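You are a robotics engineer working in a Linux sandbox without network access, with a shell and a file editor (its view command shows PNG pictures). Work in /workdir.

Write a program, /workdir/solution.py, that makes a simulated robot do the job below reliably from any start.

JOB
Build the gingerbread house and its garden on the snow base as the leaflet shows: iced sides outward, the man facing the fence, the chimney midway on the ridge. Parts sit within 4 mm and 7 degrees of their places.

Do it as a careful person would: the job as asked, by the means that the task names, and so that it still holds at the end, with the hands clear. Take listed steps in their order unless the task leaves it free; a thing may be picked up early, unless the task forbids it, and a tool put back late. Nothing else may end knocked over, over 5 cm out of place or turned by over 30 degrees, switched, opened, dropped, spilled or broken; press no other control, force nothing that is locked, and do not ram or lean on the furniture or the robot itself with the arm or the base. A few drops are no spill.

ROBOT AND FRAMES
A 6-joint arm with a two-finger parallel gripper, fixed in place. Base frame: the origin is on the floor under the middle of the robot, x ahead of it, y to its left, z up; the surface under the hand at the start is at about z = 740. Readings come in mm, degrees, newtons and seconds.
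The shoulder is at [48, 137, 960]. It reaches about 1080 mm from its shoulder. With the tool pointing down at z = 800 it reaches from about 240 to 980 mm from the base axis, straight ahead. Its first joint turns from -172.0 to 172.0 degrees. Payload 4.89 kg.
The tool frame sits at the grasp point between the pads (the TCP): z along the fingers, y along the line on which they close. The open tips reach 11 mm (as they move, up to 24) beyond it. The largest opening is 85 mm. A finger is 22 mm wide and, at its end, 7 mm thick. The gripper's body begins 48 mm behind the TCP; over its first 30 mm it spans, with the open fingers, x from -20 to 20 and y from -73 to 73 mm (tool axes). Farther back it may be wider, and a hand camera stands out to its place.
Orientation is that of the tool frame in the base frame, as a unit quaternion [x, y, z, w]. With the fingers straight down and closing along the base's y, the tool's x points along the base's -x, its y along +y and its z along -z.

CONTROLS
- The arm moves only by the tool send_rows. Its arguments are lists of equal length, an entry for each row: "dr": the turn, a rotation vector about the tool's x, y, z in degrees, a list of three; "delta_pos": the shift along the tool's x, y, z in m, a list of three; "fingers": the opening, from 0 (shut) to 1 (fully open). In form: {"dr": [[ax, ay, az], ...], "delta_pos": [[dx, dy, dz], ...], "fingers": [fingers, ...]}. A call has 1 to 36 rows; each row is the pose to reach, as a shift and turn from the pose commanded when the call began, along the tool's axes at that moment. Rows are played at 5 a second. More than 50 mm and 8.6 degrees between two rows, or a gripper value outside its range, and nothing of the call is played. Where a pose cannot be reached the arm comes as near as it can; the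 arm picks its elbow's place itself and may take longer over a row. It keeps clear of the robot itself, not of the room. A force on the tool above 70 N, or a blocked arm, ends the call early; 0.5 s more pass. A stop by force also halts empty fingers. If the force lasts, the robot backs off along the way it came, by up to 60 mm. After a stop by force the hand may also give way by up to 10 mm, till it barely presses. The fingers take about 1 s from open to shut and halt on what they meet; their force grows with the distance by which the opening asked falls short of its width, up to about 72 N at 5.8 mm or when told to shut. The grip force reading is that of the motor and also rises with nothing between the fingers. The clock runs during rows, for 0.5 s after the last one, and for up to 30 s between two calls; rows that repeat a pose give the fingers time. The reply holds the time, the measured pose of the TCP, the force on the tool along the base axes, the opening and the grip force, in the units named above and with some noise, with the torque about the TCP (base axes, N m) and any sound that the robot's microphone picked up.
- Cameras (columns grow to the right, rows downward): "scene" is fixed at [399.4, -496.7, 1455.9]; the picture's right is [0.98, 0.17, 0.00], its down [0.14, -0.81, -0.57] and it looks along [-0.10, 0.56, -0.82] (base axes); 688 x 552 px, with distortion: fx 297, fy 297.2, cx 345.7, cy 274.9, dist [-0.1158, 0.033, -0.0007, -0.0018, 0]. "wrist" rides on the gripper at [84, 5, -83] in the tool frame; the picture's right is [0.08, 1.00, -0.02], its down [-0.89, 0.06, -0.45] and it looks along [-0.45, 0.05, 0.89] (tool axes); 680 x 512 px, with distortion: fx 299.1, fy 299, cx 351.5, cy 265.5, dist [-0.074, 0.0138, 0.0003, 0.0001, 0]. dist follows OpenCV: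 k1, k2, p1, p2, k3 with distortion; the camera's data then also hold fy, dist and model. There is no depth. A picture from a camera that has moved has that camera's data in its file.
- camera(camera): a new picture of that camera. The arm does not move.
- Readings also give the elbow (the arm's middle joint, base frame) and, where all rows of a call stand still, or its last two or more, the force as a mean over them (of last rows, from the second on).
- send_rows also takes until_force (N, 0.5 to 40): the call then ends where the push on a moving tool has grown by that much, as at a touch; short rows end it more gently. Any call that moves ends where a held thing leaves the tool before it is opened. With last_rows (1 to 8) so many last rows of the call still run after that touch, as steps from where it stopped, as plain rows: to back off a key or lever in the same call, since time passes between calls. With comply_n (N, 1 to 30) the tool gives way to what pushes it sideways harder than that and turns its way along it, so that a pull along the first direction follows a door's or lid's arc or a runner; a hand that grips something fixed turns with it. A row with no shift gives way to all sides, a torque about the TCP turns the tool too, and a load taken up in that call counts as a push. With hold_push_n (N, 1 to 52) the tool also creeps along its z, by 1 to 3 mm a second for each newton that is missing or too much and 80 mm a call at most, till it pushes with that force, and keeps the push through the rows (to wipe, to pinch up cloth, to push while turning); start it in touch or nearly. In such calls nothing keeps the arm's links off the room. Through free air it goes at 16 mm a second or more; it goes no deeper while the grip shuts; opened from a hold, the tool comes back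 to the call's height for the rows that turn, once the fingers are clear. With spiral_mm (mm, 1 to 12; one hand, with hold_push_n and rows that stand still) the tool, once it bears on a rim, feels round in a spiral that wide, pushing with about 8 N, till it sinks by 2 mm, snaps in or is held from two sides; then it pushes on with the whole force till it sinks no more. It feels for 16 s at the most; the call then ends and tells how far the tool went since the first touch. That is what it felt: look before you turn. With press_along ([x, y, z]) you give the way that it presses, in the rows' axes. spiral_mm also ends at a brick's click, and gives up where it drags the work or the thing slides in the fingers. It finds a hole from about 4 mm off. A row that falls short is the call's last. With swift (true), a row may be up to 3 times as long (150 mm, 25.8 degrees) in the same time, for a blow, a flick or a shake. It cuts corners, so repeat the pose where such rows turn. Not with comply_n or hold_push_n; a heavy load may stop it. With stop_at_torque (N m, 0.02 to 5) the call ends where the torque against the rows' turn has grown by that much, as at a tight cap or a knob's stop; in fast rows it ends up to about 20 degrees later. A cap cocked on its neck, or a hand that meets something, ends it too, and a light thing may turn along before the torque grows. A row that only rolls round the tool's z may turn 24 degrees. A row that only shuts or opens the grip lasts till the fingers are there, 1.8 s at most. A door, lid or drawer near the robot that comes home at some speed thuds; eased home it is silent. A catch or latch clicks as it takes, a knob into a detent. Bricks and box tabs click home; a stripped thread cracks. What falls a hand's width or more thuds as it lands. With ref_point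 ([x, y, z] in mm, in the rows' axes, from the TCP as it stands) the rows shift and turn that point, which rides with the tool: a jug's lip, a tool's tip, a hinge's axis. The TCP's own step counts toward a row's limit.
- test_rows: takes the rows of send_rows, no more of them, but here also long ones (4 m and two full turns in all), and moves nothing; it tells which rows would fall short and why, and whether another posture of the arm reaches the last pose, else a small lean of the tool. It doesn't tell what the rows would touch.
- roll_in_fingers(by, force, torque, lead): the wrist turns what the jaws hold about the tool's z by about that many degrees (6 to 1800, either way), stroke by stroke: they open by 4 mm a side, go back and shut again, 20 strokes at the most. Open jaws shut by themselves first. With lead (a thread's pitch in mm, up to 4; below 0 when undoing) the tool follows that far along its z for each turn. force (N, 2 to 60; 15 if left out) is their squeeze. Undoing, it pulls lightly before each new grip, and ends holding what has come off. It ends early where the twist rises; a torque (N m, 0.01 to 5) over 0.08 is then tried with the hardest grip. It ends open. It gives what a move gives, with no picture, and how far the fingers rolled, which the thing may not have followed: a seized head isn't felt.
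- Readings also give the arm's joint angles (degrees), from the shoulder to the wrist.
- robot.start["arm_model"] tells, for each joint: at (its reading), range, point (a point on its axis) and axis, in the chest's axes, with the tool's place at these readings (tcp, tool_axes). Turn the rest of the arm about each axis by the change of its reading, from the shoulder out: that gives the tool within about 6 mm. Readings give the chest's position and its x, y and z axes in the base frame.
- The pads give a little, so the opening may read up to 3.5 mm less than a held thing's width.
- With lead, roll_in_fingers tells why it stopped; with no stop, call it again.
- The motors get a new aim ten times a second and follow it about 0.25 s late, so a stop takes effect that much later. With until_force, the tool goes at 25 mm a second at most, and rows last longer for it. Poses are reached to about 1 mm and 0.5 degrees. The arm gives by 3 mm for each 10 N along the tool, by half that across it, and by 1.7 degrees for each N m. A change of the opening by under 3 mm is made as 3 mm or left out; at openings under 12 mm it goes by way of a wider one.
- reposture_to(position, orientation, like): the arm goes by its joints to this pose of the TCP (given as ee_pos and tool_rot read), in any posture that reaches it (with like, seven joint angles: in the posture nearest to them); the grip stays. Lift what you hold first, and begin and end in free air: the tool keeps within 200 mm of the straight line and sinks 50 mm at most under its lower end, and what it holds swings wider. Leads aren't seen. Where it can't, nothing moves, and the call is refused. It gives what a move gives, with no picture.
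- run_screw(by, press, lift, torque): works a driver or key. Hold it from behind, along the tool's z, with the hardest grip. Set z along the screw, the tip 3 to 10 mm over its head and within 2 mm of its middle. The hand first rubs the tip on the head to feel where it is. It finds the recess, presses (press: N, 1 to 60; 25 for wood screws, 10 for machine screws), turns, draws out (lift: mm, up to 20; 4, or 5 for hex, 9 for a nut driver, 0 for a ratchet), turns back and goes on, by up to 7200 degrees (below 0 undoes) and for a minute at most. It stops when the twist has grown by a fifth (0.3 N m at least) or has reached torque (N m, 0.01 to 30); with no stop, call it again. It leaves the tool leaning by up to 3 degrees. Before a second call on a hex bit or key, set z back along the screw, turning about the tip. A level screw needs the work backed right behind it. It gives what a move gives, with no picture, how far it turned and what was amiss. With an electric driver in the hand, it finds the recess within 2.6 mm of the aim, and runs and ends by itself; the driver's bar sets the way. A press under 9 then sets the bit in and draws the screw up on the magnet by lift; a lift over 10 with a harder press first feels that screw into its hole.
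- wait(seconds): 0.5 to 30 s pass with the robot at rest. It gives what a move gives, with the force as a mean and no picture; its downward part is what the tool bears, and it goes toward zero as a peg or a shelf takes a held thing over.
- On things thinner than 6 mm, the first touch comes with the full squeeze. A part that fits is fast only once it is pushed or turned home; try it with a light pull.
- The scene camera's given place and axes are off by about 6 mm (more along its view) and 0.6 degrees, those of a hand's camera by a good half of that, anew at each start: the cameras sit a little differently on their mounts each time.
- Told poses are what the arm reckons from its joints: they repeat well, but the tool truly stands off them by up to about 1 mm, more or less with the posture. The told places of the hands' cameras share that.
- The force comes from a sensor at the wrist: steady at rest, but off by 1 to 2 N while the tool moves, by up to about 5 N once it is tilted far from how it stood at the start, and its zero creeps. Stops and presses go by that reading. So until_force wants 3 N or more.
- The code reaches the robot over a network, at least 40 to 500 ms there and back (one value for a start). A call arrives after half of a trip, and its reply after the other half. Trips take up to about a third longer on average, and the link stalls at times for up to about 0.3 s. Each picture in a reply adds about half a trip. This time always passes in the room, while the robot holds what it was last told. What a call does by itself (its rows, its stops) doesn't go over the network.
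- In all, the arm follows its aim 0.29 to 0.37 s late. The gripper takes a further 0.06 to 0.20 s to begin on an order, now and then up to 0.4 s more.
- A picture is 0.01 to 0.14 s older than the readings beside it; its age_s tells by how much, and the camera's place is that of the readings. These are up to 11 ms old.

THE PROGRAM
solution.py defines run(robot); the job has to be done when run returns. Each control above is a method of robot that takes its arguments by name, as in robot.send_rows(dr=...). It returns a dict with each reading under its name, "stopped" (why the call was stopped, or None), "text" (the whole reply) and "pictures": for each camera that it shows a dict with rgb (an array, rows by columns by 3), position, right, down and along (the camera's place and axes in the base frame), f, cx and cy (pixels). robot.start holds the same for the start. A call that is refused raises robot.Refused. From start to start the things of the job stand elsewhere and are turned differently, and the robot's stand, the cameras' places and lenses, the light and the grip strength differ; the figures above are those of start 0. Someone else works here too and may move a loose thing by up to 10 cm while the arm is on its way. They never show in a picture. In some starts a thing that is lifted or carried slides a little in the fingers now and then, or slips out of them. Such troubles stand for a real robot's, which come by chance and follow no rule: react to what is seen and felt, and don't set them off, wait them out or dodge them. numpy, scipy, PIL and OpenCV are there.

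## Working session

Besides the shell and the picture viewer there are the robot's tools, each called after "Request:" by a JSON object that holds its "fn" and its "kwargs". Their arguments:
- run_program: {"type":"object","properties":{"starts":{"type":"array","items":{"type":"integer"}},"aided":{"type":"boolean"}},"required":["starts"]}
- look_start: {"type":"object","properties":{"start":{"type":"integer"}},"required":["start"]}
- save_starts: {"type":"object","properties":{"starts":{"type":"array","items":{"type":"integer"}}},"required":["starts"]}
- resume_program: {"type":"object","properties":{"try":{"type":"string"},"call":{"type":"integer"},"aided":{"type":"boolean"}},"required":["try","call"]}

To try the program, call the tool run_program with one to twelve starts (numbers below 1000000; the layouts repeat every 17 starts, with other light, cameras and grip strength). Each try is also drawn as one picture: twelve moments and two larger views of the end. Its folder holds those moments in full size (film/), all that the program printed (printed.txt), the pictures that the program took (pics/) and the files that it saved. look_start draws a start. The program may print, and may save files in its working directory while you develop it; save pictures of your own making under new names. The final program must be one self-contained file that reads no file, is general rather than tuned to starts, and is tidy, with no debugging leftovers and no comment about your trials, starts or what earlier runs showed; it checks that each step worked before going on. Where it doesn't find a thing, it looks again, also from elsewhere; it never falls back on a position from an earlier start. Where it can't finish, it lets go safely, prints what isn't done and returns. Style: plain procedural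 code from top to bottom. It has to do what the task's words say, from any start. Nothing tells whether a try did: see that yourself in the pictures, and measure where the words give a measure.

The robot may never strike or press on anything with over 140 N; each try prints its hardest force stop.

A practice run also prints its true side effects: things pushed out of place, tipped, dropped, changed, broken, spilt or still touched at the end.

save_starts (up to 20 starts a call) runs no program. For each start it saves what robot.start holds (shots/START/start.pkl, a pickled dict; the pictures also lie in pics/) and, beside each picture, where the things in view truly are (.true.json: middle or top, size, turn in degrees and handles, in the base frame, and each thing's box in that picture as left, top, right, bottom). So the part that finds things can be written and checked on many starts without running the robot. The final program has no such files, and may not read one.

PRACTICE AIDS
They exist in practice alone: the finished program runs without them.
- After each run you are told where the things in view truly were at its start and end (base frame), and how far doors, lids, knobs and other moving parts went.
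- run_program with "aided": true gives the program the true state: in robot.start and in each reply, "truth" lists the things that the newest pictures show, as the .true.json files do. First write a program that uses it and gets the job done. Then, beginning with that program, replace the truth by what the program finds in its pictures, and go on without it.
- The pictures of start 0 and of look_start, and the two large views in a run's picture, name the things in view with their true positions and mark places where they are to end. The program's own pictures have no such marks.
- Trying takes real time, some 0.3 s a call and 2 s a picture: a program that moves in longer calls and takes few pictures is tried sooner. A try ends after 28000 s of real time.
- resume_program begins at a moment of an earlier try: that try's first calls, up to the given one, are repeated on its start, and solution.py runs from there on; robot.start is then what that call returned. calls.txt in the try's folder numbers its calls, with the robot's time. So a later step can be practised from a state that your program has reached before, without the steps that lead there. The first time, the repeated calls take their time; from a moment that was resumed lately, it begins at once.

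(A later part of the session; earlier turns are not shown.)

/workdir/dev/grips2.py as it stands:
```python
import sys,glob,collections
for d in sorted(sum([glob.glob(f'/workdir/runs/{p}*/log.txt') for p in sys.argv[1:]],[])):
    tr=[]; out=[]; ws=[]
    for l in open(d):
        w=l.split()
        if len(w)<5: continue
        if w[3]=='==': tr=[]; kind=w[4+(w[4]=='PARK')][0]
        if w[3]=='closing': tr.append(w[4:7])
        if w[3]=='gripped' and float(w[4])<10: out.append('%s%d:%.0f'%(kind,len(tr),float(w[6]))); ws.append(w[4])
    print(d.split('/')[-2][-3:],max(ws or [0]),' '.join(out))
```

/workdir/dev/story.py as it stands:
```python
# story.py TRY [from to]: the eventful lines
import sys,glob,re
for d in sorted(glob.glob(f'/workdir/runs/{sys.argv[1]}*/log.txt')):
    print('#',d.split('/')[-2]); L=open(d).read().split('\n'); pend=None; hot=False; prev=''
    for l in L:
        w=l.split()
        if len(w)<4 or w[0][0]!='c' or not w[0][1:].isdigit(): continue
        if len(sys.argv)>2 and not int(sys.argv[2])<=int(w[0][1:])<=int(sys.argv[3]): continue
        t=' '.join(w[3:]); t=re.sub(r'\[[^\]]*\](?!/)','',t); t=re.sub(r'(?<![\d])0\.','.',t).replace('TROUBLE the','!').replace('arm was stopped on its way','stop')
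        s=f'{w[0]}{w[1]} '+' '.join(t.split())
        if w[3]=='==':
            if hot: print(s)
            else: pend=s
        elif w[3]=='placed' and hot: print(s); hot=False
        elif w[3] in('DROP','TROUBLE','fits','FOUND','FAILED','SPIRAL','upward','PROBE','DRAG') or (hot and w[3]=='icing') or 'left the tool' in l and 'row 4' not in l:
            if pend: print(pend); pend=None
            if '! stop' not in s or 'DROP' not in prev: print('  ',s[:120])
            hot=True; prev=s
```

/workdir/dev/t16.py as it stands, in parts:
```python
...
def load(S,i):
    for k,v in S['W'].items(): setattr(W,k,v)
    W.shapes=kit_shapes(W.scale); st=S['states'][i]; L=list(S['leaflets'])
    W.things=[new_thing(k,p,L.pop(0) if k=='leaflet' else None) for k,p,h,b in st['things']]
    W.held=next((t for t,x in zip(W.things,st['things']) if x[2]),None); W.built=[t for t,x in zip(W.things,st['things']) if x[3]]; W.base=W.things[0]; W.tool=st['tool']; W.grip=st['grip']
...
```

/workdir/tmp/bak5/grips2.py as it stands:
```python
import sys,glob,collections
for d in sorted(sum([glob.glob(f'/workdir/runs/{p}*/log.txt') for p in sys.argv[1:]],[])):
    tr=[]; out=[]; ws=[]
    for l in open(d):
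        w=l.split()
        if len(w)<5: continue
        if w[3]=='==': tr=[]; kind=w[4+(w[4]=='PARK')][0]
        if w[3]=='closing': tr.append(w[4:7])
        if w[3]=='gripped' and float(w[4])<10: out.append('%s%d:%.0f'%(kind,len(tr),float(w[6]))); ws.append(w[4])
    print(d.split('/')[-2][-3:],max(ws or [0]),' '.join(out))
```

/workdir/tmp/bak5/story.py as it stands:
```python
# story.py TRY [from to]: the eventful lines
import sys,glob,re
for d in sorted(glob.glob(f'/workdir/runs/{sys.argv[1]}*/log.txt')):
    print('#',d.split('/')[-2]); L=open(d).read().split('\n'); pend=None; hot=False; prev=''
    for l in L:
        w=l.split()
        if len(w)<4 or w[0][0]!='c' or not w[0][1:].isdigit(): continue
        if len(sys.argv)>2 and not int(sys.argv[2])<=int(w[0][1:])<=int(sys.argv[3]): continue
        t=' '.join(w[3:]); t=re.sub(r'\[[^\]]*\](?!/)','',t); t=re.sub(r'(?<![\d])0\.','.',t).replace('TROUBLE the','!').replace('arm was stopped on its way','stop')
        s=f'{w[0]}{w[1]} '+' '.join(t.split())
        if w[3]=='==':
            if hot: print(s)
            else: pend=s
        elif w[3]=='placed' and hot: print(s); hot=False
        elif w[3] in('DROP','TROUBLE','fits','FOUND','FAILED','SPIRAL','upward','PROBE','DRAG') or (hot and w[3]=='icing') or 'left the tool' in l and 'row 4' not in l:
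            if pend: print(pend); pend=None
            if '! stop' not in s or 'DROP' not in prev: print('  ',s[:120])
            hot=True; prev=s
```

Request:
{"fn": "run_program", "kwargs": {"starts": [287,288,291,293,294,295], "aided": true}}

```text
start 287: the program ran to its end; ended at 4624 s after 1834 calls; force stops 0; side effects: none; picture: runs/048_start287/film.png
truly, at the start (base frame, mm): snow base middle [729.0, 337.0, 754.0], turned -74.0 degrees; window gable middle [790.0, 606.0, 811.0], turned 93.0 degrees; door gable middle [830.0, 608.0, 811.0], turned 93.0 degrees; side wall middle [749.0, 604.0, 786.0], turned 93.0 degrees; roof panel middle [611.0, 593.0, 756.0], turned -99.0 degrees; lower tree half middle [868.0, 119.0, 787.0], turned -84.0 degrees; upper tree half middle [875.0, 24.0, 786.0], turned -86.0 degrees; biscuit fence middle [788.0, 113.0, 772.0], turned 94.0 degrees; cake pop middle [716.0, -79.0, 753.0], turned 67.0 degrees; side wall middle [709.0, 601.0, 786.0], turned 93.0 degrees; roof panel middle [504.0, 72.0, 756.0], turned 28.0 degrees; lower tree half middle [828.0, 116.0, 787.0], turned 94.0 degrees; upper tree half middle [835.0, 21.0, 786.0], turned -86.0 degrees; biscuit fence middle [748.0, 110.0, 772.0], turned 94.0 degrees; cake pop middle [659.0, -21.0, 753.0], turned 101.0 degrees; gingerbread man middle [795.0, 18.0, 788.0], turned 94.0 degrees
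truly, at the end (base frame, mm): snow base middle [729.0, 336.0, 754.0], turned -74.0 degrees; window gable middle [835.0, 366.0, 814.0], turned 106.0 degrees; door gable middle [722.0, 335.0, 813.0], turned -74.0 degrees; side wall middle [793.0, 298.0, 788.0], turned 16.0 degrees; roof panel middle [792.0, 310.0, 855.0], turned 15.0 degrees; lower tree half middle [809.0, 240.0, 789.0], turned 106.0 degrees; upper tree half middle [746.0, 460.0, 807.0], turned -162.0 degrees; biscuit fence middle [608.0, 366.0, 774.0], turned 106.0 degrees; cake pop middle [666.0, 369.0, 786.0], turned 118.0 degrees; side wall middle [763.0, 403.0, 788.0], turned -164.0 degrees; roof panel middle [761.0, 411.0, 850.0], turned -151.0 degrees; lower tree half middle [747.0, 460.0, 789.0], turned 106.0 degrees; upper tree half middle [809.0, 241.0, 807.0], turned 16.0 degrees; biscuit fence middle [642.0, 247.0, 774.0], turned 106.0 degrees; cake pop middle [647.0, 423.0, 786.0], turned 117.0 degrees; gingerbread man middle [702.0, 231.0, 790.0], turned -74.0 degrees
Trying again, as the yellow gumdrop is not where it was.
Trying again, as the chimney is lost.
Trying again, as the chimney is lost.
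Trying again, as the chimney is lost.
Trying again, as the chimney is lost.
Trying again, as the chimney is lost.
Trying again, as there is no way to grip the chimney.
Trying again, as there is no way to grip the chimney.
Trying again, as the chimney is not where it was.
Not in place: chimney
real 4844 cpu 1045 troubles 11

start 288: the program ran to its end; ended at 1600 s after 933 calls; force stops 0; side effects: none; picture: runs/048_start288/film.png
truly, at the start (base frame, mm): snow base middle [757.0, -156.0, 754.0], turned -92.0 degrees; window gable middle [793.0, 97.0, 809.0], turned 93.0 degrees; door gable middle [832.0, 100.0, 809.0], turned 93.0 degrees; side wall middle [754.0, 95.0, 784.0], turned 93.0 degrees; roof panel middle [620.0, 195.0, 756.0], turned -96.0 degrees; lower tree half middle [842.0, -371.0, 785.0], turned 89.0 degrees; upper tree half middle [840.0, -463.0, 784.0], turned -91.0 degrees; biscuit fence middle [764.0, -369.0, 771.0], turned 89.0 degrees; cake pop middle [392.0, -340.0, 752.0], turned -31.0 degrees; side wall middle [715.0, 93.0, 784.0], turned 93.0 degrees; roof panel middle [603.0, -389.0, 756.0], turned -171.0 degrees; lower tree half middle [803.0, -370.0, 785.0], turned 89.0 degrees; upper tree half middle [801.0, -463.0, 784.0], turned -91.0 degrees; biscuit fence middle [725.0, -368.0, 771.0], turned 89.0 degrees; cake pop middle [941.0, -382.0, 752.0], turned -79.0 degrees; gingerbread man middle [762.0, -462.0, 787.0], turned 89.0 degrees
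truly, at the end (base frame, mm): snow base middle [756.0, -156.0, 754.0], turned -92.0 degrees; window gable middle [863.0, -160.0, 811.0], turned 88.0 degrees; door gable middle [749.0, -156.0, 811.0], turned -92.0 degrees; side wall middle [804.0, -211.0, 787.0], turned -2.0 degrees; roof panel middle [805.0, -199.0, 852.0], turned -2.0 degrees; lower tree half middle [802.0, -269.0, 788.0], turned -92.0 degrees; upper tree half middle [803.0, -269.0, 805.0], turned -2.0 degrees; biscuit fence middle [650.0, -213.0, 773.0], turned 88.0 degrees; cake pop middle [706.0, -51.0, 784.0], turned 102.0 degrees; roof panel middle [808.0, -117.0, 852.0], turned 178.0 degrees; lower tree half middle [809.0, -47.0, 788.0], turned -92.0 degrees; upper tree half middle [810.0, -47.0, 805.0], turned 178.0 degrees; biscuit fence middle [653.0, -93.0, 773.0], turned 88.0 degrees; cake pop middle [708.0, -107.0, 784.0], turned 100.0 degrees; gingerbread man middle [700.0, -245.0, 789.0], turned -92.0 degrees; biscuit chimney middle [805.0, -158.0, 892.0], turned -92.0 degrees
Trying again, as the fingers did not get hold of the roof.
The house and its garden are built.
real 1789 cpu 171 troubles 1

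start 291: the program ran to its end; ended at 1516 s after 801 calls; force stops 0; side effects: none; picture: runs/048_start291/film.png
truly, at the start (base frame, mm): snow base middle [586.0, 346.0, 750.0], turned -70.0 degrees; window gable middle [704.0, 643.0, 807.0], turned -82.0 degrees; door gable middle [743.0, 648.0, 807.0], turned -82.0 degrees; side wall middle [664.0, 637.0, 781.0], turned 98.0 degrees; roof panel middle [529.0, 636.0, 752.0], turned -84.0 degrees; lower tree half middle [767.0, 148.0, 782.0], turned 94.0 degrees; upper tree half middle [774.0, 54.0, 781.0], turned -86.0 degrees; biscuit fence middle [687.0, 142.0, 768.0], turned 94.0 degrees; cake pop middle [568.0, 31.0, 748.0], turned 156.0 degrees; side wall middle [625.0, 632.0, 781.0], turned 98.0 degrees; roof panel middle [424.0, 62.0, 752.0], turned -34.0 degrees; lower tree half middle [727.0, 145.0, 782.0], turned 94.0 degrees; upper tree half middle [734.0, 51.0, 781.0], turned -86.0 degrees; biscuit fence middle [647.0, 139.0, 768.0], turned 94.0 degrees; cake pop middle [546.0, -61.0, 748.0], turned 22.0 degrees; gingerbread man middle [694.0, 48.0, 783.0], turned 94.0 degrees
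truly, at the end (base frame, mm): snow base middle [585.0, 346.0, 750.0], turned -70.0 degrees; window gable middle [686.0, 384.0, 809.0], turned 110.0 degrees; door gable middle [577.0, 344.0, 809.0], turned -70.0 degrees; side wall middle [651.0, 313.0, 783.0], turned 20.0 degrees; roof panel middle [617.0, 403.0, 850.0], turned -160.0 degrees; lower tree half middle [671.0, 258.0, 784.0], turned -70.0 degrees; upper tree half middle [592.0, 470.0, 802.0], turned -160.0 degrees; biscuit fence middle [505.0, 252.0, 770.0], turned 110.0 degrees; cake pop middle [497.0, 425.0, 781.0], turned 18.0 degrees; roof panel middle [647.0, 324.0, 850.0], turned 20.0 degrees; lower tree half middle [593.0, 470.0, 784.0], turned 110.0 degrees; upper tree half middle [672.0, 258.0, 802.0], turned 20.0 degrees; biscuit fence middle [463.0, 366.0, 770.0], turned 110.0 degrees; cake pop middle [520.0, 374.0, 781.0], turned 94.0 degrees; gingerbread man middle [566.0, 241.0, 786.0], turned -70.0 degrees; biscuit chimney middle [633.0, 364.0, 891.0], turned -70.0 degrees
The house and its garden are built.
real 1739 cpu 148 troubles 0

start 293: the program ran to its end; ended at 2137 s after 908 calls; force stops 0; side effects: none; picture: runs/048_start293/film.png
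truly, at the start (base frame, mm): snow base middle [720.0, 235.0, 745.0], turned -86.0 degrees; window gable middle [848.0, 526.0, 802.0], turned 79.0 degrees; door gable middle [887.0, 518.0, 802.0], turned 79.0 degrees; side wall middle [809.0, 534.0, 777.0], turned 79.0 degrees; roof panel middle [646.0, 499.0, 748.0], turned -108.0 degrees; lower tree half middle [890.0, 18.0, 778.0], turned 91.0 degrees; upper tree half middle [890.0, -76.0, 777.0], turned -89.0 degrees; biscuit fence middle [810.0, 18.0, 763.0], turned 91.0 degrees; cake pop middle [516.0, 13.0, 744.0], turned -176.0 degrees; side wall middle [770.0, 541.0, 777.0], turned 79.0 degrees; roof panel middle [671.0, -45.0, 748.0], turned -70.0 degrees; lower tree half middle [850.0, 18.0, 778.0], turned 91.0 degrees; upper tree half middle [851.0, -76.0, 777.0], turned -89.0 degrees; biscuit fence middle [771.0, 17.0, 763.0], turned 91.0 degrees; cake pop middle [870.0, -148.0, 751.0], turned 18.0 degrees; gingerbread man middle [811.0, -76.0, 779.0], turned 91.0 degrees
truly, at the end (base frame, mm): snow base middle [718.0, 233.0, 745.0], turned -86.0 degrees; window gable middle [825.0, 240.0, 804.0], turned 94.0 degrees; door gable middle [711.0, 233.0, 804.0], turned -86.0 degrees; side wall middle [772.0, 183.0, 779.0], turned 4.0 degrees; roof panel middle [771.0, 195.0, 845.0], turned 4.0 degrees; lower tree half middle [761.0, 349.0, 780.0], turned -86.0 degrees; upper tree half middle [776.0, 124.0, 798.0], turned -176.0 degrees; biscuit fence middle [608.0, 287.0, 765.0], turned 94.0 degrees; cake pop middle [665.0, 278.0, 777.0], turned 108.0 degrees; side wall middle [765.0, 290.0, 779.0], turned -176.0 degrees; roof panel middle [766.0, 279.0, 845.0], turned -176.0 degrees; lower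 tree half middle [776.0, 124.0, 780.0], turned -86.0 degrees; upper tree half middle [761.0, 350.0, 798.0], turned 4.0 degrees; biscuit fence middle [616.0, 166.0, 765.0], turned 94.0 degrees; cake pop middle [657.0, 334.0, 777.0], turned 111.0 degrees; gingerbread man middle [670.0, 138.0, 781.0], turned -86.0 degrees
Trying again, as the yellow gumdrop slipped out.
The house and its garden are built.
real 2211 cpu 175 troubles 1

start 294: the program ran to its end; ended at 1993 s after 873 calls; force stops 0; side effects: none; picture: runs/048_start294/film.png
truly, at the start (base frame, mm): snow base middle [686.0, 308.0, 751.0], turned -93.0 degrees; window gable middle [746.0, 598.0, 808.0], turned -83.0 degrees; door gable middle [786.0, 603.0, 808.0], turned -83.0 degrees; side wall middle [706.0, 594.0, 782.0], turned 97.0 degrees; roof panel middle [658.0, 741.0, 753.0], turned 174.0 degrees; lower tree half middle [782.0, 88.0, 783.0], turned 86.0 degrees; upper tree half middle [774.0, -6.0, 782.0], turned -94.0 degrees; biscuit fence middle [702.0, 94.0, 769.0], turned 86.0 degrees; cake pop middle [741.0, -126.0, 749.0], turned -120.0 degrees; side wall middle [667.0, 589.0, 782.0], turned 97.0 degrees; roof panel middle [463.0, 71.0, 753.0], turned -15.0 degrees; lower tree half middle [742.0, 91.0, 783.0], turned 85.0 degrees; upper tree half middle [735.0, -3.0, 782.0], turned -94.0 degrees; biscuit fence middle [662.0, 97.0, 769.0], turned 86.0 degrees; cake pop middle [810.0, 23.0, 757.0], turned 63.0 degrees; gingerbread man middle [695.0, 0.0, 784.0], turned 86.0 degrees
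truly, at the end (base frame, mm): snow base middle [686.0, 308.0, 751.0], turned -93.0 degrees; window gable middle [794.0, 302.0, 810.0], turned 87.0 degrees; door gable middle [678.0, 308.0, 810.0], turned -93.0 degrees; side wall middle [734.0, 250.0, 784.0], turned -3.0 degrees; roof panel middle [734.0, 263.0, 851.0], turned -3.0 degrees; lower tree half middle [742.0, 419.0, 785.0], turned 87.0 degrees; upper tree half middle [730.0, 190.0, 803.0], turned -3.0 degrees; biscuit fence middle [581.0, 374.0, 771.0], turned 87.0 degrees; cake pop middle [638.0, 359.0, 782.0], turned 73.0 degrees; roof panel middle [738.0, 348.0, 851.0], turned 177.0 degrees; lower tree half middle [730.0, 191.0, 785.0], turned 87.0 degrees; upper tree half middle [742.0, 418.0, 803.0], turned -3.0 degrees; biscuit fence middle [575.0, 252.0, 771.0], turned 87.0 degrees; cake pop middle [637.0, 416.0, 782.0], turned 84.0 degrees; gingerbread man middle [626.0, 218.0, 786.0], turned -93.0 degrees; biscuit chimney middle [737.0, 305.0, 892.0], turned -93.0 degrees
Trying again, as the arm was stopped on its way.
The house and its garden are built.
real 2096 cpu 167 troubles 1

start 295: the program ran to its end; ended at 2188 s after 1030 calls; force stops 0; side effects: none; picture: runs/048_start295/film.png
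truly, at the start (base frame, mm): snow base middle [607.0, 214.0, 743.0], turned -175.0 degrees; window gable middle [813.0, 446.0, 799.0], turned 83.0 degrees; door gable middle [774.0, 451.0, 799.0], turned 83.0 degrees; side wall middle [736.0, 456.0, 774.0], turned 83.0 degrees; roof panel middle [584.0, 457.0, 746.0], turned -92.0 degrees; lower tree half middle [775.0, -57.0, 775.0], turned 87.0 degrees; upper tree half middle [771.0, -149.0, 774.0], turned -93.0 degrees; biscuit fence middle [698.0, -53.0, 761.0], turned 87.0 degrees; cake pop middle [576.0, 37.0, 742.0], turned -118.0 degrees; side wall middle [697.0, 460.0, 774.0], turned 83.0 degrees; roof panel middle [583.0, -67.0, 746.0], turned -94.0 degrees; lower tree half middle [737.0, -55.0, 775.0], turned 87.0 degrees; upper tree half middle [733.0, -147.0, 774.0], turned -93.0 degrees; biscuit fence middle [659.0, -52.0, 761.0], turned 87.0 degrees; cake pop middle [347.0, 100.0, 742.0], turned 4.0 degrees; gingerbread man middle [694.0, -145.0, 776.0], turned 87.0 degrees
truly, at the end (base frame, mm): snow base middle [607.0, 214.0, 743.0], turned -175.0 degrees; window gable middle [615.0, 110.0, 801.0], turned 5.0 degrees; door gable middle [607.0, 221.0, 801.0], turned -176.0 degrees; side wall middle [558.0, 161.0, 776.0], turned -85.0 degrees; roof panel middle [570.0, 162.0, 841.0], turned -85.0 degrees; lower tree half middle [501.0, 157.0, 777.0], turned -175.0 degrees; upper tree half middle [501.0, 156.0, 794.0], turned -86.0 degrees; biscuit fence middle [540.0, 313.0, 763.0], turned 5.0 degrees; cake pop middle [705.0, 275.0, 774.0], turned -144.0 degrees; roof panel middle [652.0, 169.0, 841.0], turned 95.0 degrees; lower tree half middle [721.0, 174.0, 777.0], turned -175.0 degrees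; upper tree half middle [721.0, 173.0, 794.0], turned -85.0 degrees; biscuit fence middle [658.0, 322.0, 763.0], turned 5.0 degrees; cake pop middle [650.0, 267.0, 774.0], turned -12.0 degrees; gingerbread man middle [513.0, 260.0, 778.0], turned -175.0 degrees; biscuit chimney middle [611.0, 165.0, 880.0], turned -175.0 degrees
Trying again, as the chimney is not where it was.
The house and its garden are built.
real 2271 cpu 231 troubles 1
```

```bash
cd /workdir && cp tmp/final1.py solution.py && python3 dev/grips2.py 048 && python3 dev/judge.py 048
```

```text
287 7.43 w1:2 s1:2 s1:2 d1:2 l1:2 l1:3 u2:2 u2:3 m1:2
288 7.24 w3:2 s2:2 s2:1 d1:2 l2:4 l1:1 u1:2 u1:2 m2:1
291 7.36 w1:2 s1:5 s4:4 d3:2 l3:5 l1:2 u1:4 u1:7 m1:4
293 7.31 w1:1 s2:3 s2:1 d1:3 l3:3 l1:9 u1:3 u2:5 m2:1
294 7.40 w3:6 s2:2 s2:2 d1:3 l1:5 l1:2 u2:5 u1:2 m4:2
295 7.15 w1:1 s1:4 s2:1 d2:2 l1:3 l3:4 u1:4 u1:2 m1:1
287 15 worst mm 20.9 roof panel-; tilt 11.0 roof panel-
288 15 worst mm 1.7 biscuit fence+; tilt 0.0 biscuit fence+
291 15 worst mm 1.7 upper tree half-; tilt 0.0 biscuit fence+
293 15 worst mm 1.8 upper tree half-; tilt 0.0 biscuit fence+
294 15 worst mm 1.7 upper tree half+; tilt 0.0 biscuit fence+
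295 15 worst mm 1.8 upper tree half-; tilt 0.0 biscuit fence+
```

```bash
cd /workdir; python3 dev/story.py 048_start287 | cut -c1-190 | head -90
```

```text
# 048_start287
c497p103 == yellow gumdrop 5.63 16.97
   c501p105 ! yellow gumdrop is not where it was
   c522p115 fits (.82 .36 .13 .13 .13 .09 .02 .02)
   c530p119 FOUND yellow gumdrop .82 T?
c530p119 == yellow gumdrop 5.63 16.97
c569p124 placed yellow gumdrop .87 1.67 1.97 T? (.87 .71)
c729p145 == fence 1.29 67.92
   c772p149 PROBE missed 11.12
   c780p150 PROBE missed 12.22
c801p154 placed fence .72 1.46 2.45 T[-.8 -.7 -.7]/-0 (.72 .60 .61)
c801p154 == fence 1.29 67.92
   c869p169 TROUBLE not seen home
c869p169 placed upper tree .65 1.47 .73 T[-1.1 .9 -.2]/-0 (.65 .54 .54)
   c889p179 fits (-.24 .23 .22 .12 -.12 .00 .08 .17 .00 -.00 .36 -.00)
   c1001p234 ! chimney is lost
   c1021p244 fits (.41 -.34 .18 .16 .14 .00 .11 .22 .04 .04 .00 .06)
   c1132p299 ! chimney is lost
   c1152p309 fits (.26 .26 -.24 .20 .00 .00 .13 .12 -.00 .10 .14 .12)
   c1264p364 ! chimney is lost
   c1284p374 fits (-.37 .35 .30 .26 .24 .17 .16 .36 .42 .19 -.29 .18)
   c1308p386 FOUND chimney .44 T?
c1308p386 == chimney 5.99 27.38
c1336p394 placed chimney .24 2.93 2.84 T? (.24 .19)
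   c1345p398 TROUBLE not seen home
   c1365p408 fits (-.24 .22 .21 .15 -.13 .00 .03 .18 .00 .00 .00 .27)
   c1477p463 ! chimney is lost
   c1497p473 fits (.38 .33 .19 .17 .14 .00 .05 .28 .04 .07 .04 -.58)
   c1608p528 ! chimney is lost
   c1628p538 fits (.32 .25 -.25 .20 .00 .00 .04 .24 .13 .06 .08 .10)
   c1670p559 !re is no way to grip the chimney
   c1690p569 fits (-.38 .35 .21 .17 -.12 .06 .03 -.37 .00 .00 .00 .20)
   c1732p590 !re is no way to grip the chimney
   c1752p600 fits (-.29 .23 .17 -.15 .13 .10 .04 -.60 .00 .00 .27 .29)
   c1776p612 FOUND chimney .33 T?
c1776p612 == PARK chimney None 13.51 35.23
   c1781p614 ! chimney is not where it was
   c1802p624 fits (.30 -.29 .20 .14 .13 .11 .04 .23 .00 -.00 .21 -.45)
   c1826p636 FOUND chimney .27 T?
   c1826p636 DRAG chimney -20.00 .00
```

View /workdir/runs/048_start287/film.png

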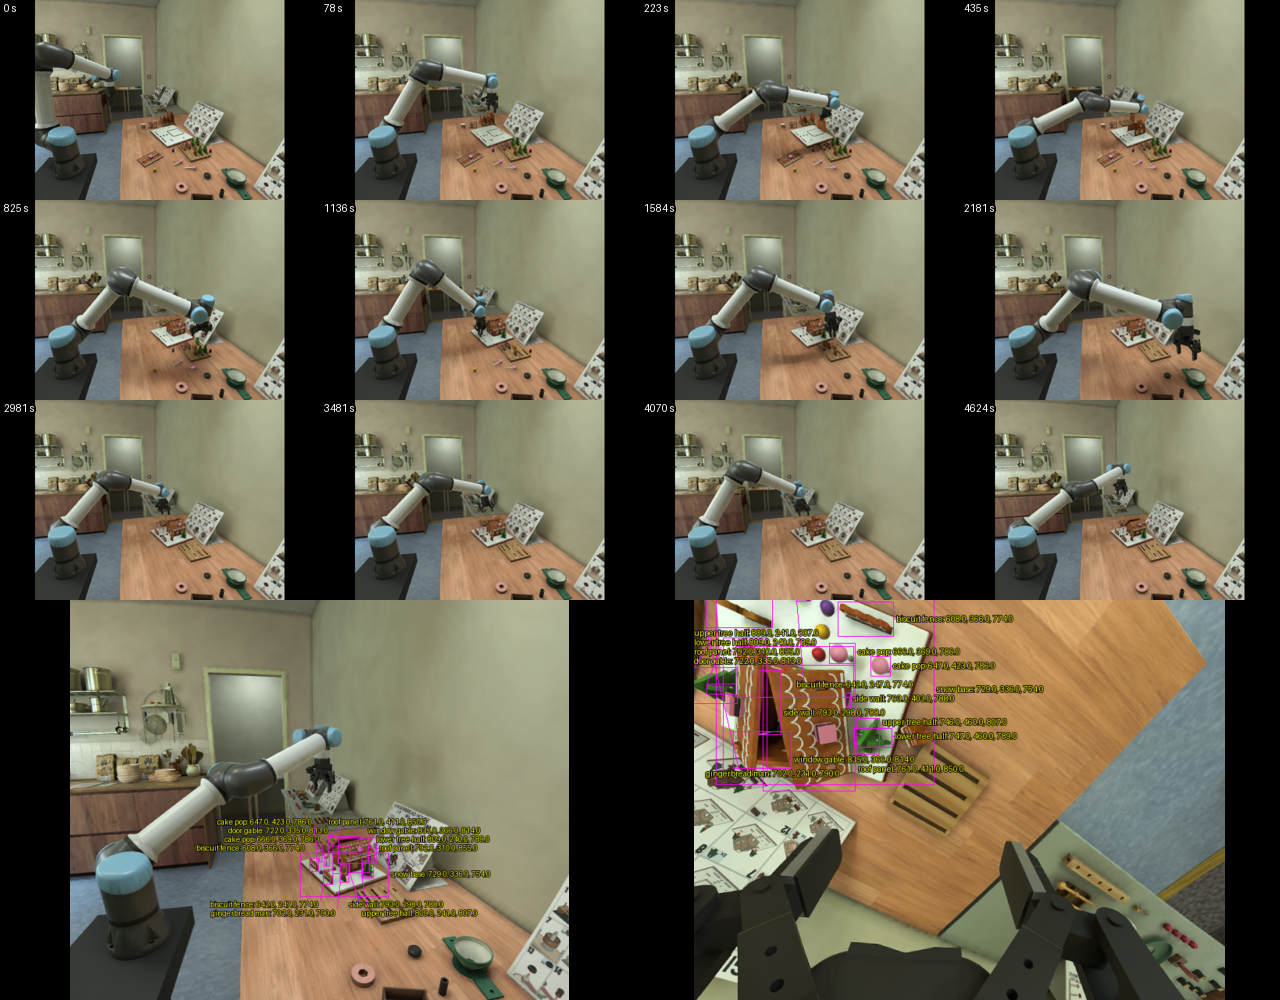

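```bash
cd /workdir && cat dev/show.py | head -30; grep -n "chimney\|roof" runs/048_start287/log.txt | cut -c1-170 | head -30; awk '{split($1,a,"c"); if (a[2]>=850 && a[2]<=872) print}' runs/048_start287/log.txt | cut -c1-170
```

```text
# show.py TRY:word:index:pic[:kind] ... overlay of the last-added thing (or kind)
from data import *
ims=[]
for a in sys.argv[1:]:
    a=a.split(':'); S=load_try(a[0]); st=[i for i,s in enumerate(S['states']) if int(s['text'].split()[0][1:])<=int(a[1]) and (len(a)<4 or any(t[0]==a[3] for t in s['things']))][-1]; load_state(S,st)
    T=[t for t in W.things if t.kind==a[3]] if len(a)>3 else [W.things[-1]]
    for n in eval(a[2]+','):
        p=pic(S,n); t=min(T,key=lambda t:norm(project(p,middle_of(t))-(350,220)))
        ims.append(overlay(p,[t],W.things,zoom=1.4,crop=330)); cv2.putText(ims[-1],str(n),(5,20),0,.6,(0,0,255),2)
mont(ims,min(4,len(ims)),'/workdir/tmp/a.png')
3:c56 p29 t108 find roof (0.64 0 0) [610.9 593.1 745.0]
4:c56 p29 t108 find roof (0.65 0 0) [504.0 71.7 744.5]
5:c56 p29 t108 find chimney (0.61 0 0) [507.6 547.5 744.5]
100:c202 p59 t495 == roof 2.81 [0.0 -4.7 10.8] [0.1 0.3 143.6] [-12.7 -38.2 20.0] 23.35
101:c208 p61 t515 check roof 0.73 [-0.2 -0.2 0.1 0.1 0.0 -0.0]
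124:c252 p64 t594 placed roof 0.73 1.53 0.40 T[0.3 -0.8 0.6]/-0 (0.73 0.61)
125:c252 p64 t594 == roof 2.81 [0.0 -4.7 10.8] [-0.0 -0.3 136.6] [-12.4 38.3 -19.5] 23.35
126:c256 p66 t604 check roof 0.68 [0.0 -0.3 -0.5 0.3 0.3 -0.1]
147:c296 p69 t672 placed roof 0.78 1.73 0.51 T[-0.5 -1.3 0.5]/-0 (0.78 0.65)
148:c296 p69 t672 == chimney 2.01 [0.0 0.0 14.3] [-0.0 0.0 55.6] [0.0 0.0 90.6] 27.38
149:c301 p71 t684 check chimney 0.45 [0.1 -0.6 -0.0 0.0 -0.0 -0.5]
162:c325 p74 t733 placed chimney 0.55 1.08 1.58 T? (0.55 0.47)
429:c861 p165 t1916 placed chimney 0.20 2.79 4.04 T? (0.20 0.17)
431:c869 p169 t1931 placed chimney 0.18 3.30 1.67 T? (0.18 0.15)
445:c889 p179 t1984 SEEK chimney [777.2 351.6 874.9 -0.2 -0.1 -74.1] [747.7 110.1 748.5 -0.3 0.1 -85.8]
453:c913 p191 t2048 find chimney (0.24 0.23 0.22) [966.4 120.5 762.7]
455:c948 p208 t2143 find chimney (0.21 0.19 0.18) [781.6 463.9 763.6]
457:c983 p225 t2238 find chimney (0.21 0.19 0.18) [781.6 463.9 763.6]
459:c1001 p234 t2298 TROUBLE the chimney is lost
460:c1021 p244 t2347 SEEK chimney [777.2 351.6 874.9 -0.2 -0.1 -74.1] [747.7 110.1 748.5 -0.3 0.1 -85.8]
468:c1045 p256 t2419 find chimney (0.41 0.34 0.18) [876.2 188.1 745.1]
470:c1079 p273 t2506 find chimney (0.18 0.18 0.17) [866.4 -232.9 745.0]
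472:c1114 p290 t2602 find chimney (0.18 0.18 0.17) [866.4 -232.9 745.0]
474:c1132 p299 t2661 TROUBLE the chimney is lost
475:c1152 p309 t2707 SEEK chimney [777.2 351.6 874.9 -0.2 -0.1 -74.1] [747.7 110.1 748.5 -0.3 0.1 -85.8]
483:c1176 p321 t2778 find chimney (0.26 0.26 0.24) [731.7 417.4 780.8]
485:c1211 p338 t2863 find chimney (0.19 0.17 0.16) [926.9 -232.6 744.8]
487:c1246 p355 t2959 find chimney (0.26 0.19 0.17) [753.9 474.0 780.8]
489:c1264 p364 t3021 TROUBLE the chimney is lost
490:c1284 p374 t3067 SEEK chimney [777.2 351.6 874.9 -0.2 -0.1 -74.1] [747.7 110.1 748.5 -0.3 0.1 -85.8]
c853 p161 t1901 check base 0.58 [1.2 -0.2 0.2 0.0 -0.0 0.1]
c853 p161 t1901 placed fence 0.71 2.08 2.42 T[-0.3 1.2 -1.1]/-0 (0.71 0.60 0.60)
c861 p165 t1916 check base 0.65 [-0.7 0.2 0.0 0.0 -0.0 0.0]
c861 p165 t1916 placed chimney 0.20 2.79 4.04 T? (0.20 0.17)
c869 p169 t1931 check base 0.67 [-0.3 0.1 0.2 -0.0 -0.2 0.0]
c869 p169 t1931 placed chimney 0.18 3.30 1.67 T? (0.18 0.15)
c869 p169 t1931 TROUBLE not seen home
c869 p169 t1931 placed upper tree 0.65 1.47 0.73 T[-1.1 0.9 -0.2]/-0 (0.65 0.54 0.54)
c869 p169 t1931 placed upper tree 0.65 2.21 0.73 T[0.4 -0.3 -1.0]/-0 (0.65 0.55 0.55)
c869 p169 t1931 placed purple gumdrop 0.87 2.82 5.66 T? (0.87 0.77)
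c869 p169 t1931 placed yellow gumdrop 0.60 1.83 3.56 T? (0.60 0.52)
c869 p169 t1931 placed red gumdrop 0.66 1.31 5.36 T? (0.66 0.60)
c869 p169 t1931 placed pop 0.60 1.64 2.52 T[0.5 1.2 -0.8]/-0 (0.60 0.49)
c869 p169 t1931 lean 0.81 [0.2 -1.2] T[0.5 1.2 -0.8]/-0
c869 p169 t1931 placed pop 0.71 1.29 0.95 T[-0.7 -1.1 -0.6]/-0 (0.71 0.60)
c869 p169 t1931 lean 0.87 [0.1 -1.0] T[-0.7 -1.1 -0.6]/-0
c869 p169 t1931 placed man 0.65 1.98 0.77 T[1.7 0.9 -1.6]/-0 (0.65 0.54 0.54)
c869 p169 t1931 placed fence 0.75 1.47 0.71 T[-1.0 -0.6 -1.2]/-0 (0.75 0.63 0.62)
c869 p169 t1931 placed fence 0.52 1.92 1.65 T[0.7 0.9 -1.6]/-0 (0.52 0.44 0.43)
```

```bash
cd /workdir && cmp solution.py tmp/final1.py && cat dev/data.py | head -70 && python3 - <<'EOF'
import sys; sys.path.insert(0,'dev')
import pickle, numpy as np
S=pickle.load(open('runs/048_start287/state.pkl','rb'))
last=None
for i,p in enumerate(S['pics'][:400]):
    T=p['truth'] or []
    r=[(t['name'][:12],tuple(np.round(t['centre']).astype(int).tolist())) for t in T if 'chimney' in t['name'] or ('roof' in t['name'] and t['centre'][1]>360)]
    r=sorted(r)
    if i>=70 and r and r!=last: print(i,p['call'],r); last=r
EOF
```

```text
import pickle,glob,numpy as np,cv2,sys
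sys.path.insert(0,'/workdir'); sys.path.insert(0,'/workdir/dev')
from mont import mont
def surveys(sel=None,name='s*[yo]'):
    for f in sorted(glob.glob(f'/workdir/runs/*/{name}.pkl')):
        n=int(f.split('start')[1].split('/')[0])
        if sel and n not in sel: continue
        yield n,pickle.load(open(f,'rb'))
from prog import *
def pics_of(d,tag=None):
    return [as_picture(v['pic'],new_thing('hand',v['tool'],hand_shape(85)[:-1])) for v in d['views'] if tag in (None,v['tag'])]
def overlay(p,things,others=(),zoom=1,crop=None,col=(0,255,0)):
    im=cv2.resize(np.clip(p.rgb,0,255).astype(np.uint8)[:,:,::-1],None,fx=zoom,fy=zoom,interpolation=cv2.INTER_CUBIC)
    P,A,w=visible_edges(p,things,others); uv=(project(p,P)+.5)*zoom-.5
    for (u,v),ww in zip(uv,w): cv2.circle(im,(int(round(u)),int(round(v))),0 if zoom<2 else 1,col if ww>.26 else (255,200,0),-1)
    if crop:
        c=(uv.min(0)+uv.max(0))/2 if len(uv) else np.array([340,256])*zoom
        im=cv2.getRectSubPix(im,(crop,crop),(float(int(c[0])+.5),float(int(c[1])+.5)))
    return im
NAMES={'snow base':'base','roof panel':'roof','lower tree half':'lower tree','upper tree half':'upper tree','biscuit fence':'fence','cake pop':'pop','gingerbread man':'man'}
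def true_things(truth,table,s):
    out=[]
    for t in truth:
        k=NAMES.get(t['name'],t['name'])
        if k not in W.shapes: continue
        if k=='pop':
            pose=shift(*t['centre'])@turn(z=t['yaw'])@turn(x=t['tilt'])@shift(z=-33*s)
        else: pose=shift(*t['centre'][:2],table+(0 if k in('base','roof') else 4*s))@turn(z=t['yaw'])
        out.append(new_thing(k,pose))
    return out
CAL=pickle.load(open('/workdir/tmp/cal.pkl','rb'))
def setup(n):
    W.mirages=[]
    b,s,me=CAL[n]; W.mount_error=me; W.scale=s; W.table=b[2,3]; W.shapes=kit_shapes(s); W.base=new_thing('base',b)
def world(n):
    setup(n); T,W.clutter=pickle.load(open(f'/workdir/tmp/world{n}.pkl','rb')); W.things=[new_thing(*t) for t in T]; W.base=W.things[0]; W.held=None
np.set_printoptions(precision=2,suppress=True,linewidth=200)
import json,os
def load_try(name):
    d=glob.glob(f'/workdir/runs/{name}*')[0]; S=pickle.load(open(d+'/state.pkl','rb')); S['dir']=d
    S['files']=sorted(glob.glob(d+'/pics/*.png'),key=lambda f:int(os.path.basename(f).split('_')[0]))[-len(S['pics']):]
    for k,v in S['W'].items(): setattr(W,k,v)
    W.shapes=kit_shapes(W.scale); W.dice=np.random.default_rng(0); W.overview=[]; W.mirages=[]; return S
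def load_state(S,i):
    st=S['states'][i]; L=list(S['leaflets'])
    W.things=[new_thing(k,p,L.pop(0) if k=='leaflet' else None) for k,p,h,b in st['things']]
    W.held=next((t for t,x in zip(W.things,st['things']) if x[2]),None); W.built={i:t for i,(t,x) in enumerate(zip(W.things,st['things'])) if x[3] and t.kind!='base'}; W.base=W.things[0]; W.tool=W.aim=st['tool']; W.grip=st['grip']
    return st
def pic(S,n):
    "picture pN of the log (1-based)"
    m=S['pics'][n-1]; d=dict(m['pic'],rgb=cv2.imread(S['files'][n-1])[:,:,::-1])
    return as_picture(d,new_thing('hand',m['tool'],hand_shape(round(m['width']))[:-1]) if m['cam']=='wrist' else None)
def states(S,word): return [i for i,s in enumerate(S['states']) if word in s['text']]
70 301 [('roof panel', (766, 392, 856))]
78 356 [('roof panel', (761, 406, 852))]
95 450 [('roof panel', (761, 407, 852))]
158 849 [('roof panel', (761, 406, 852))]
```

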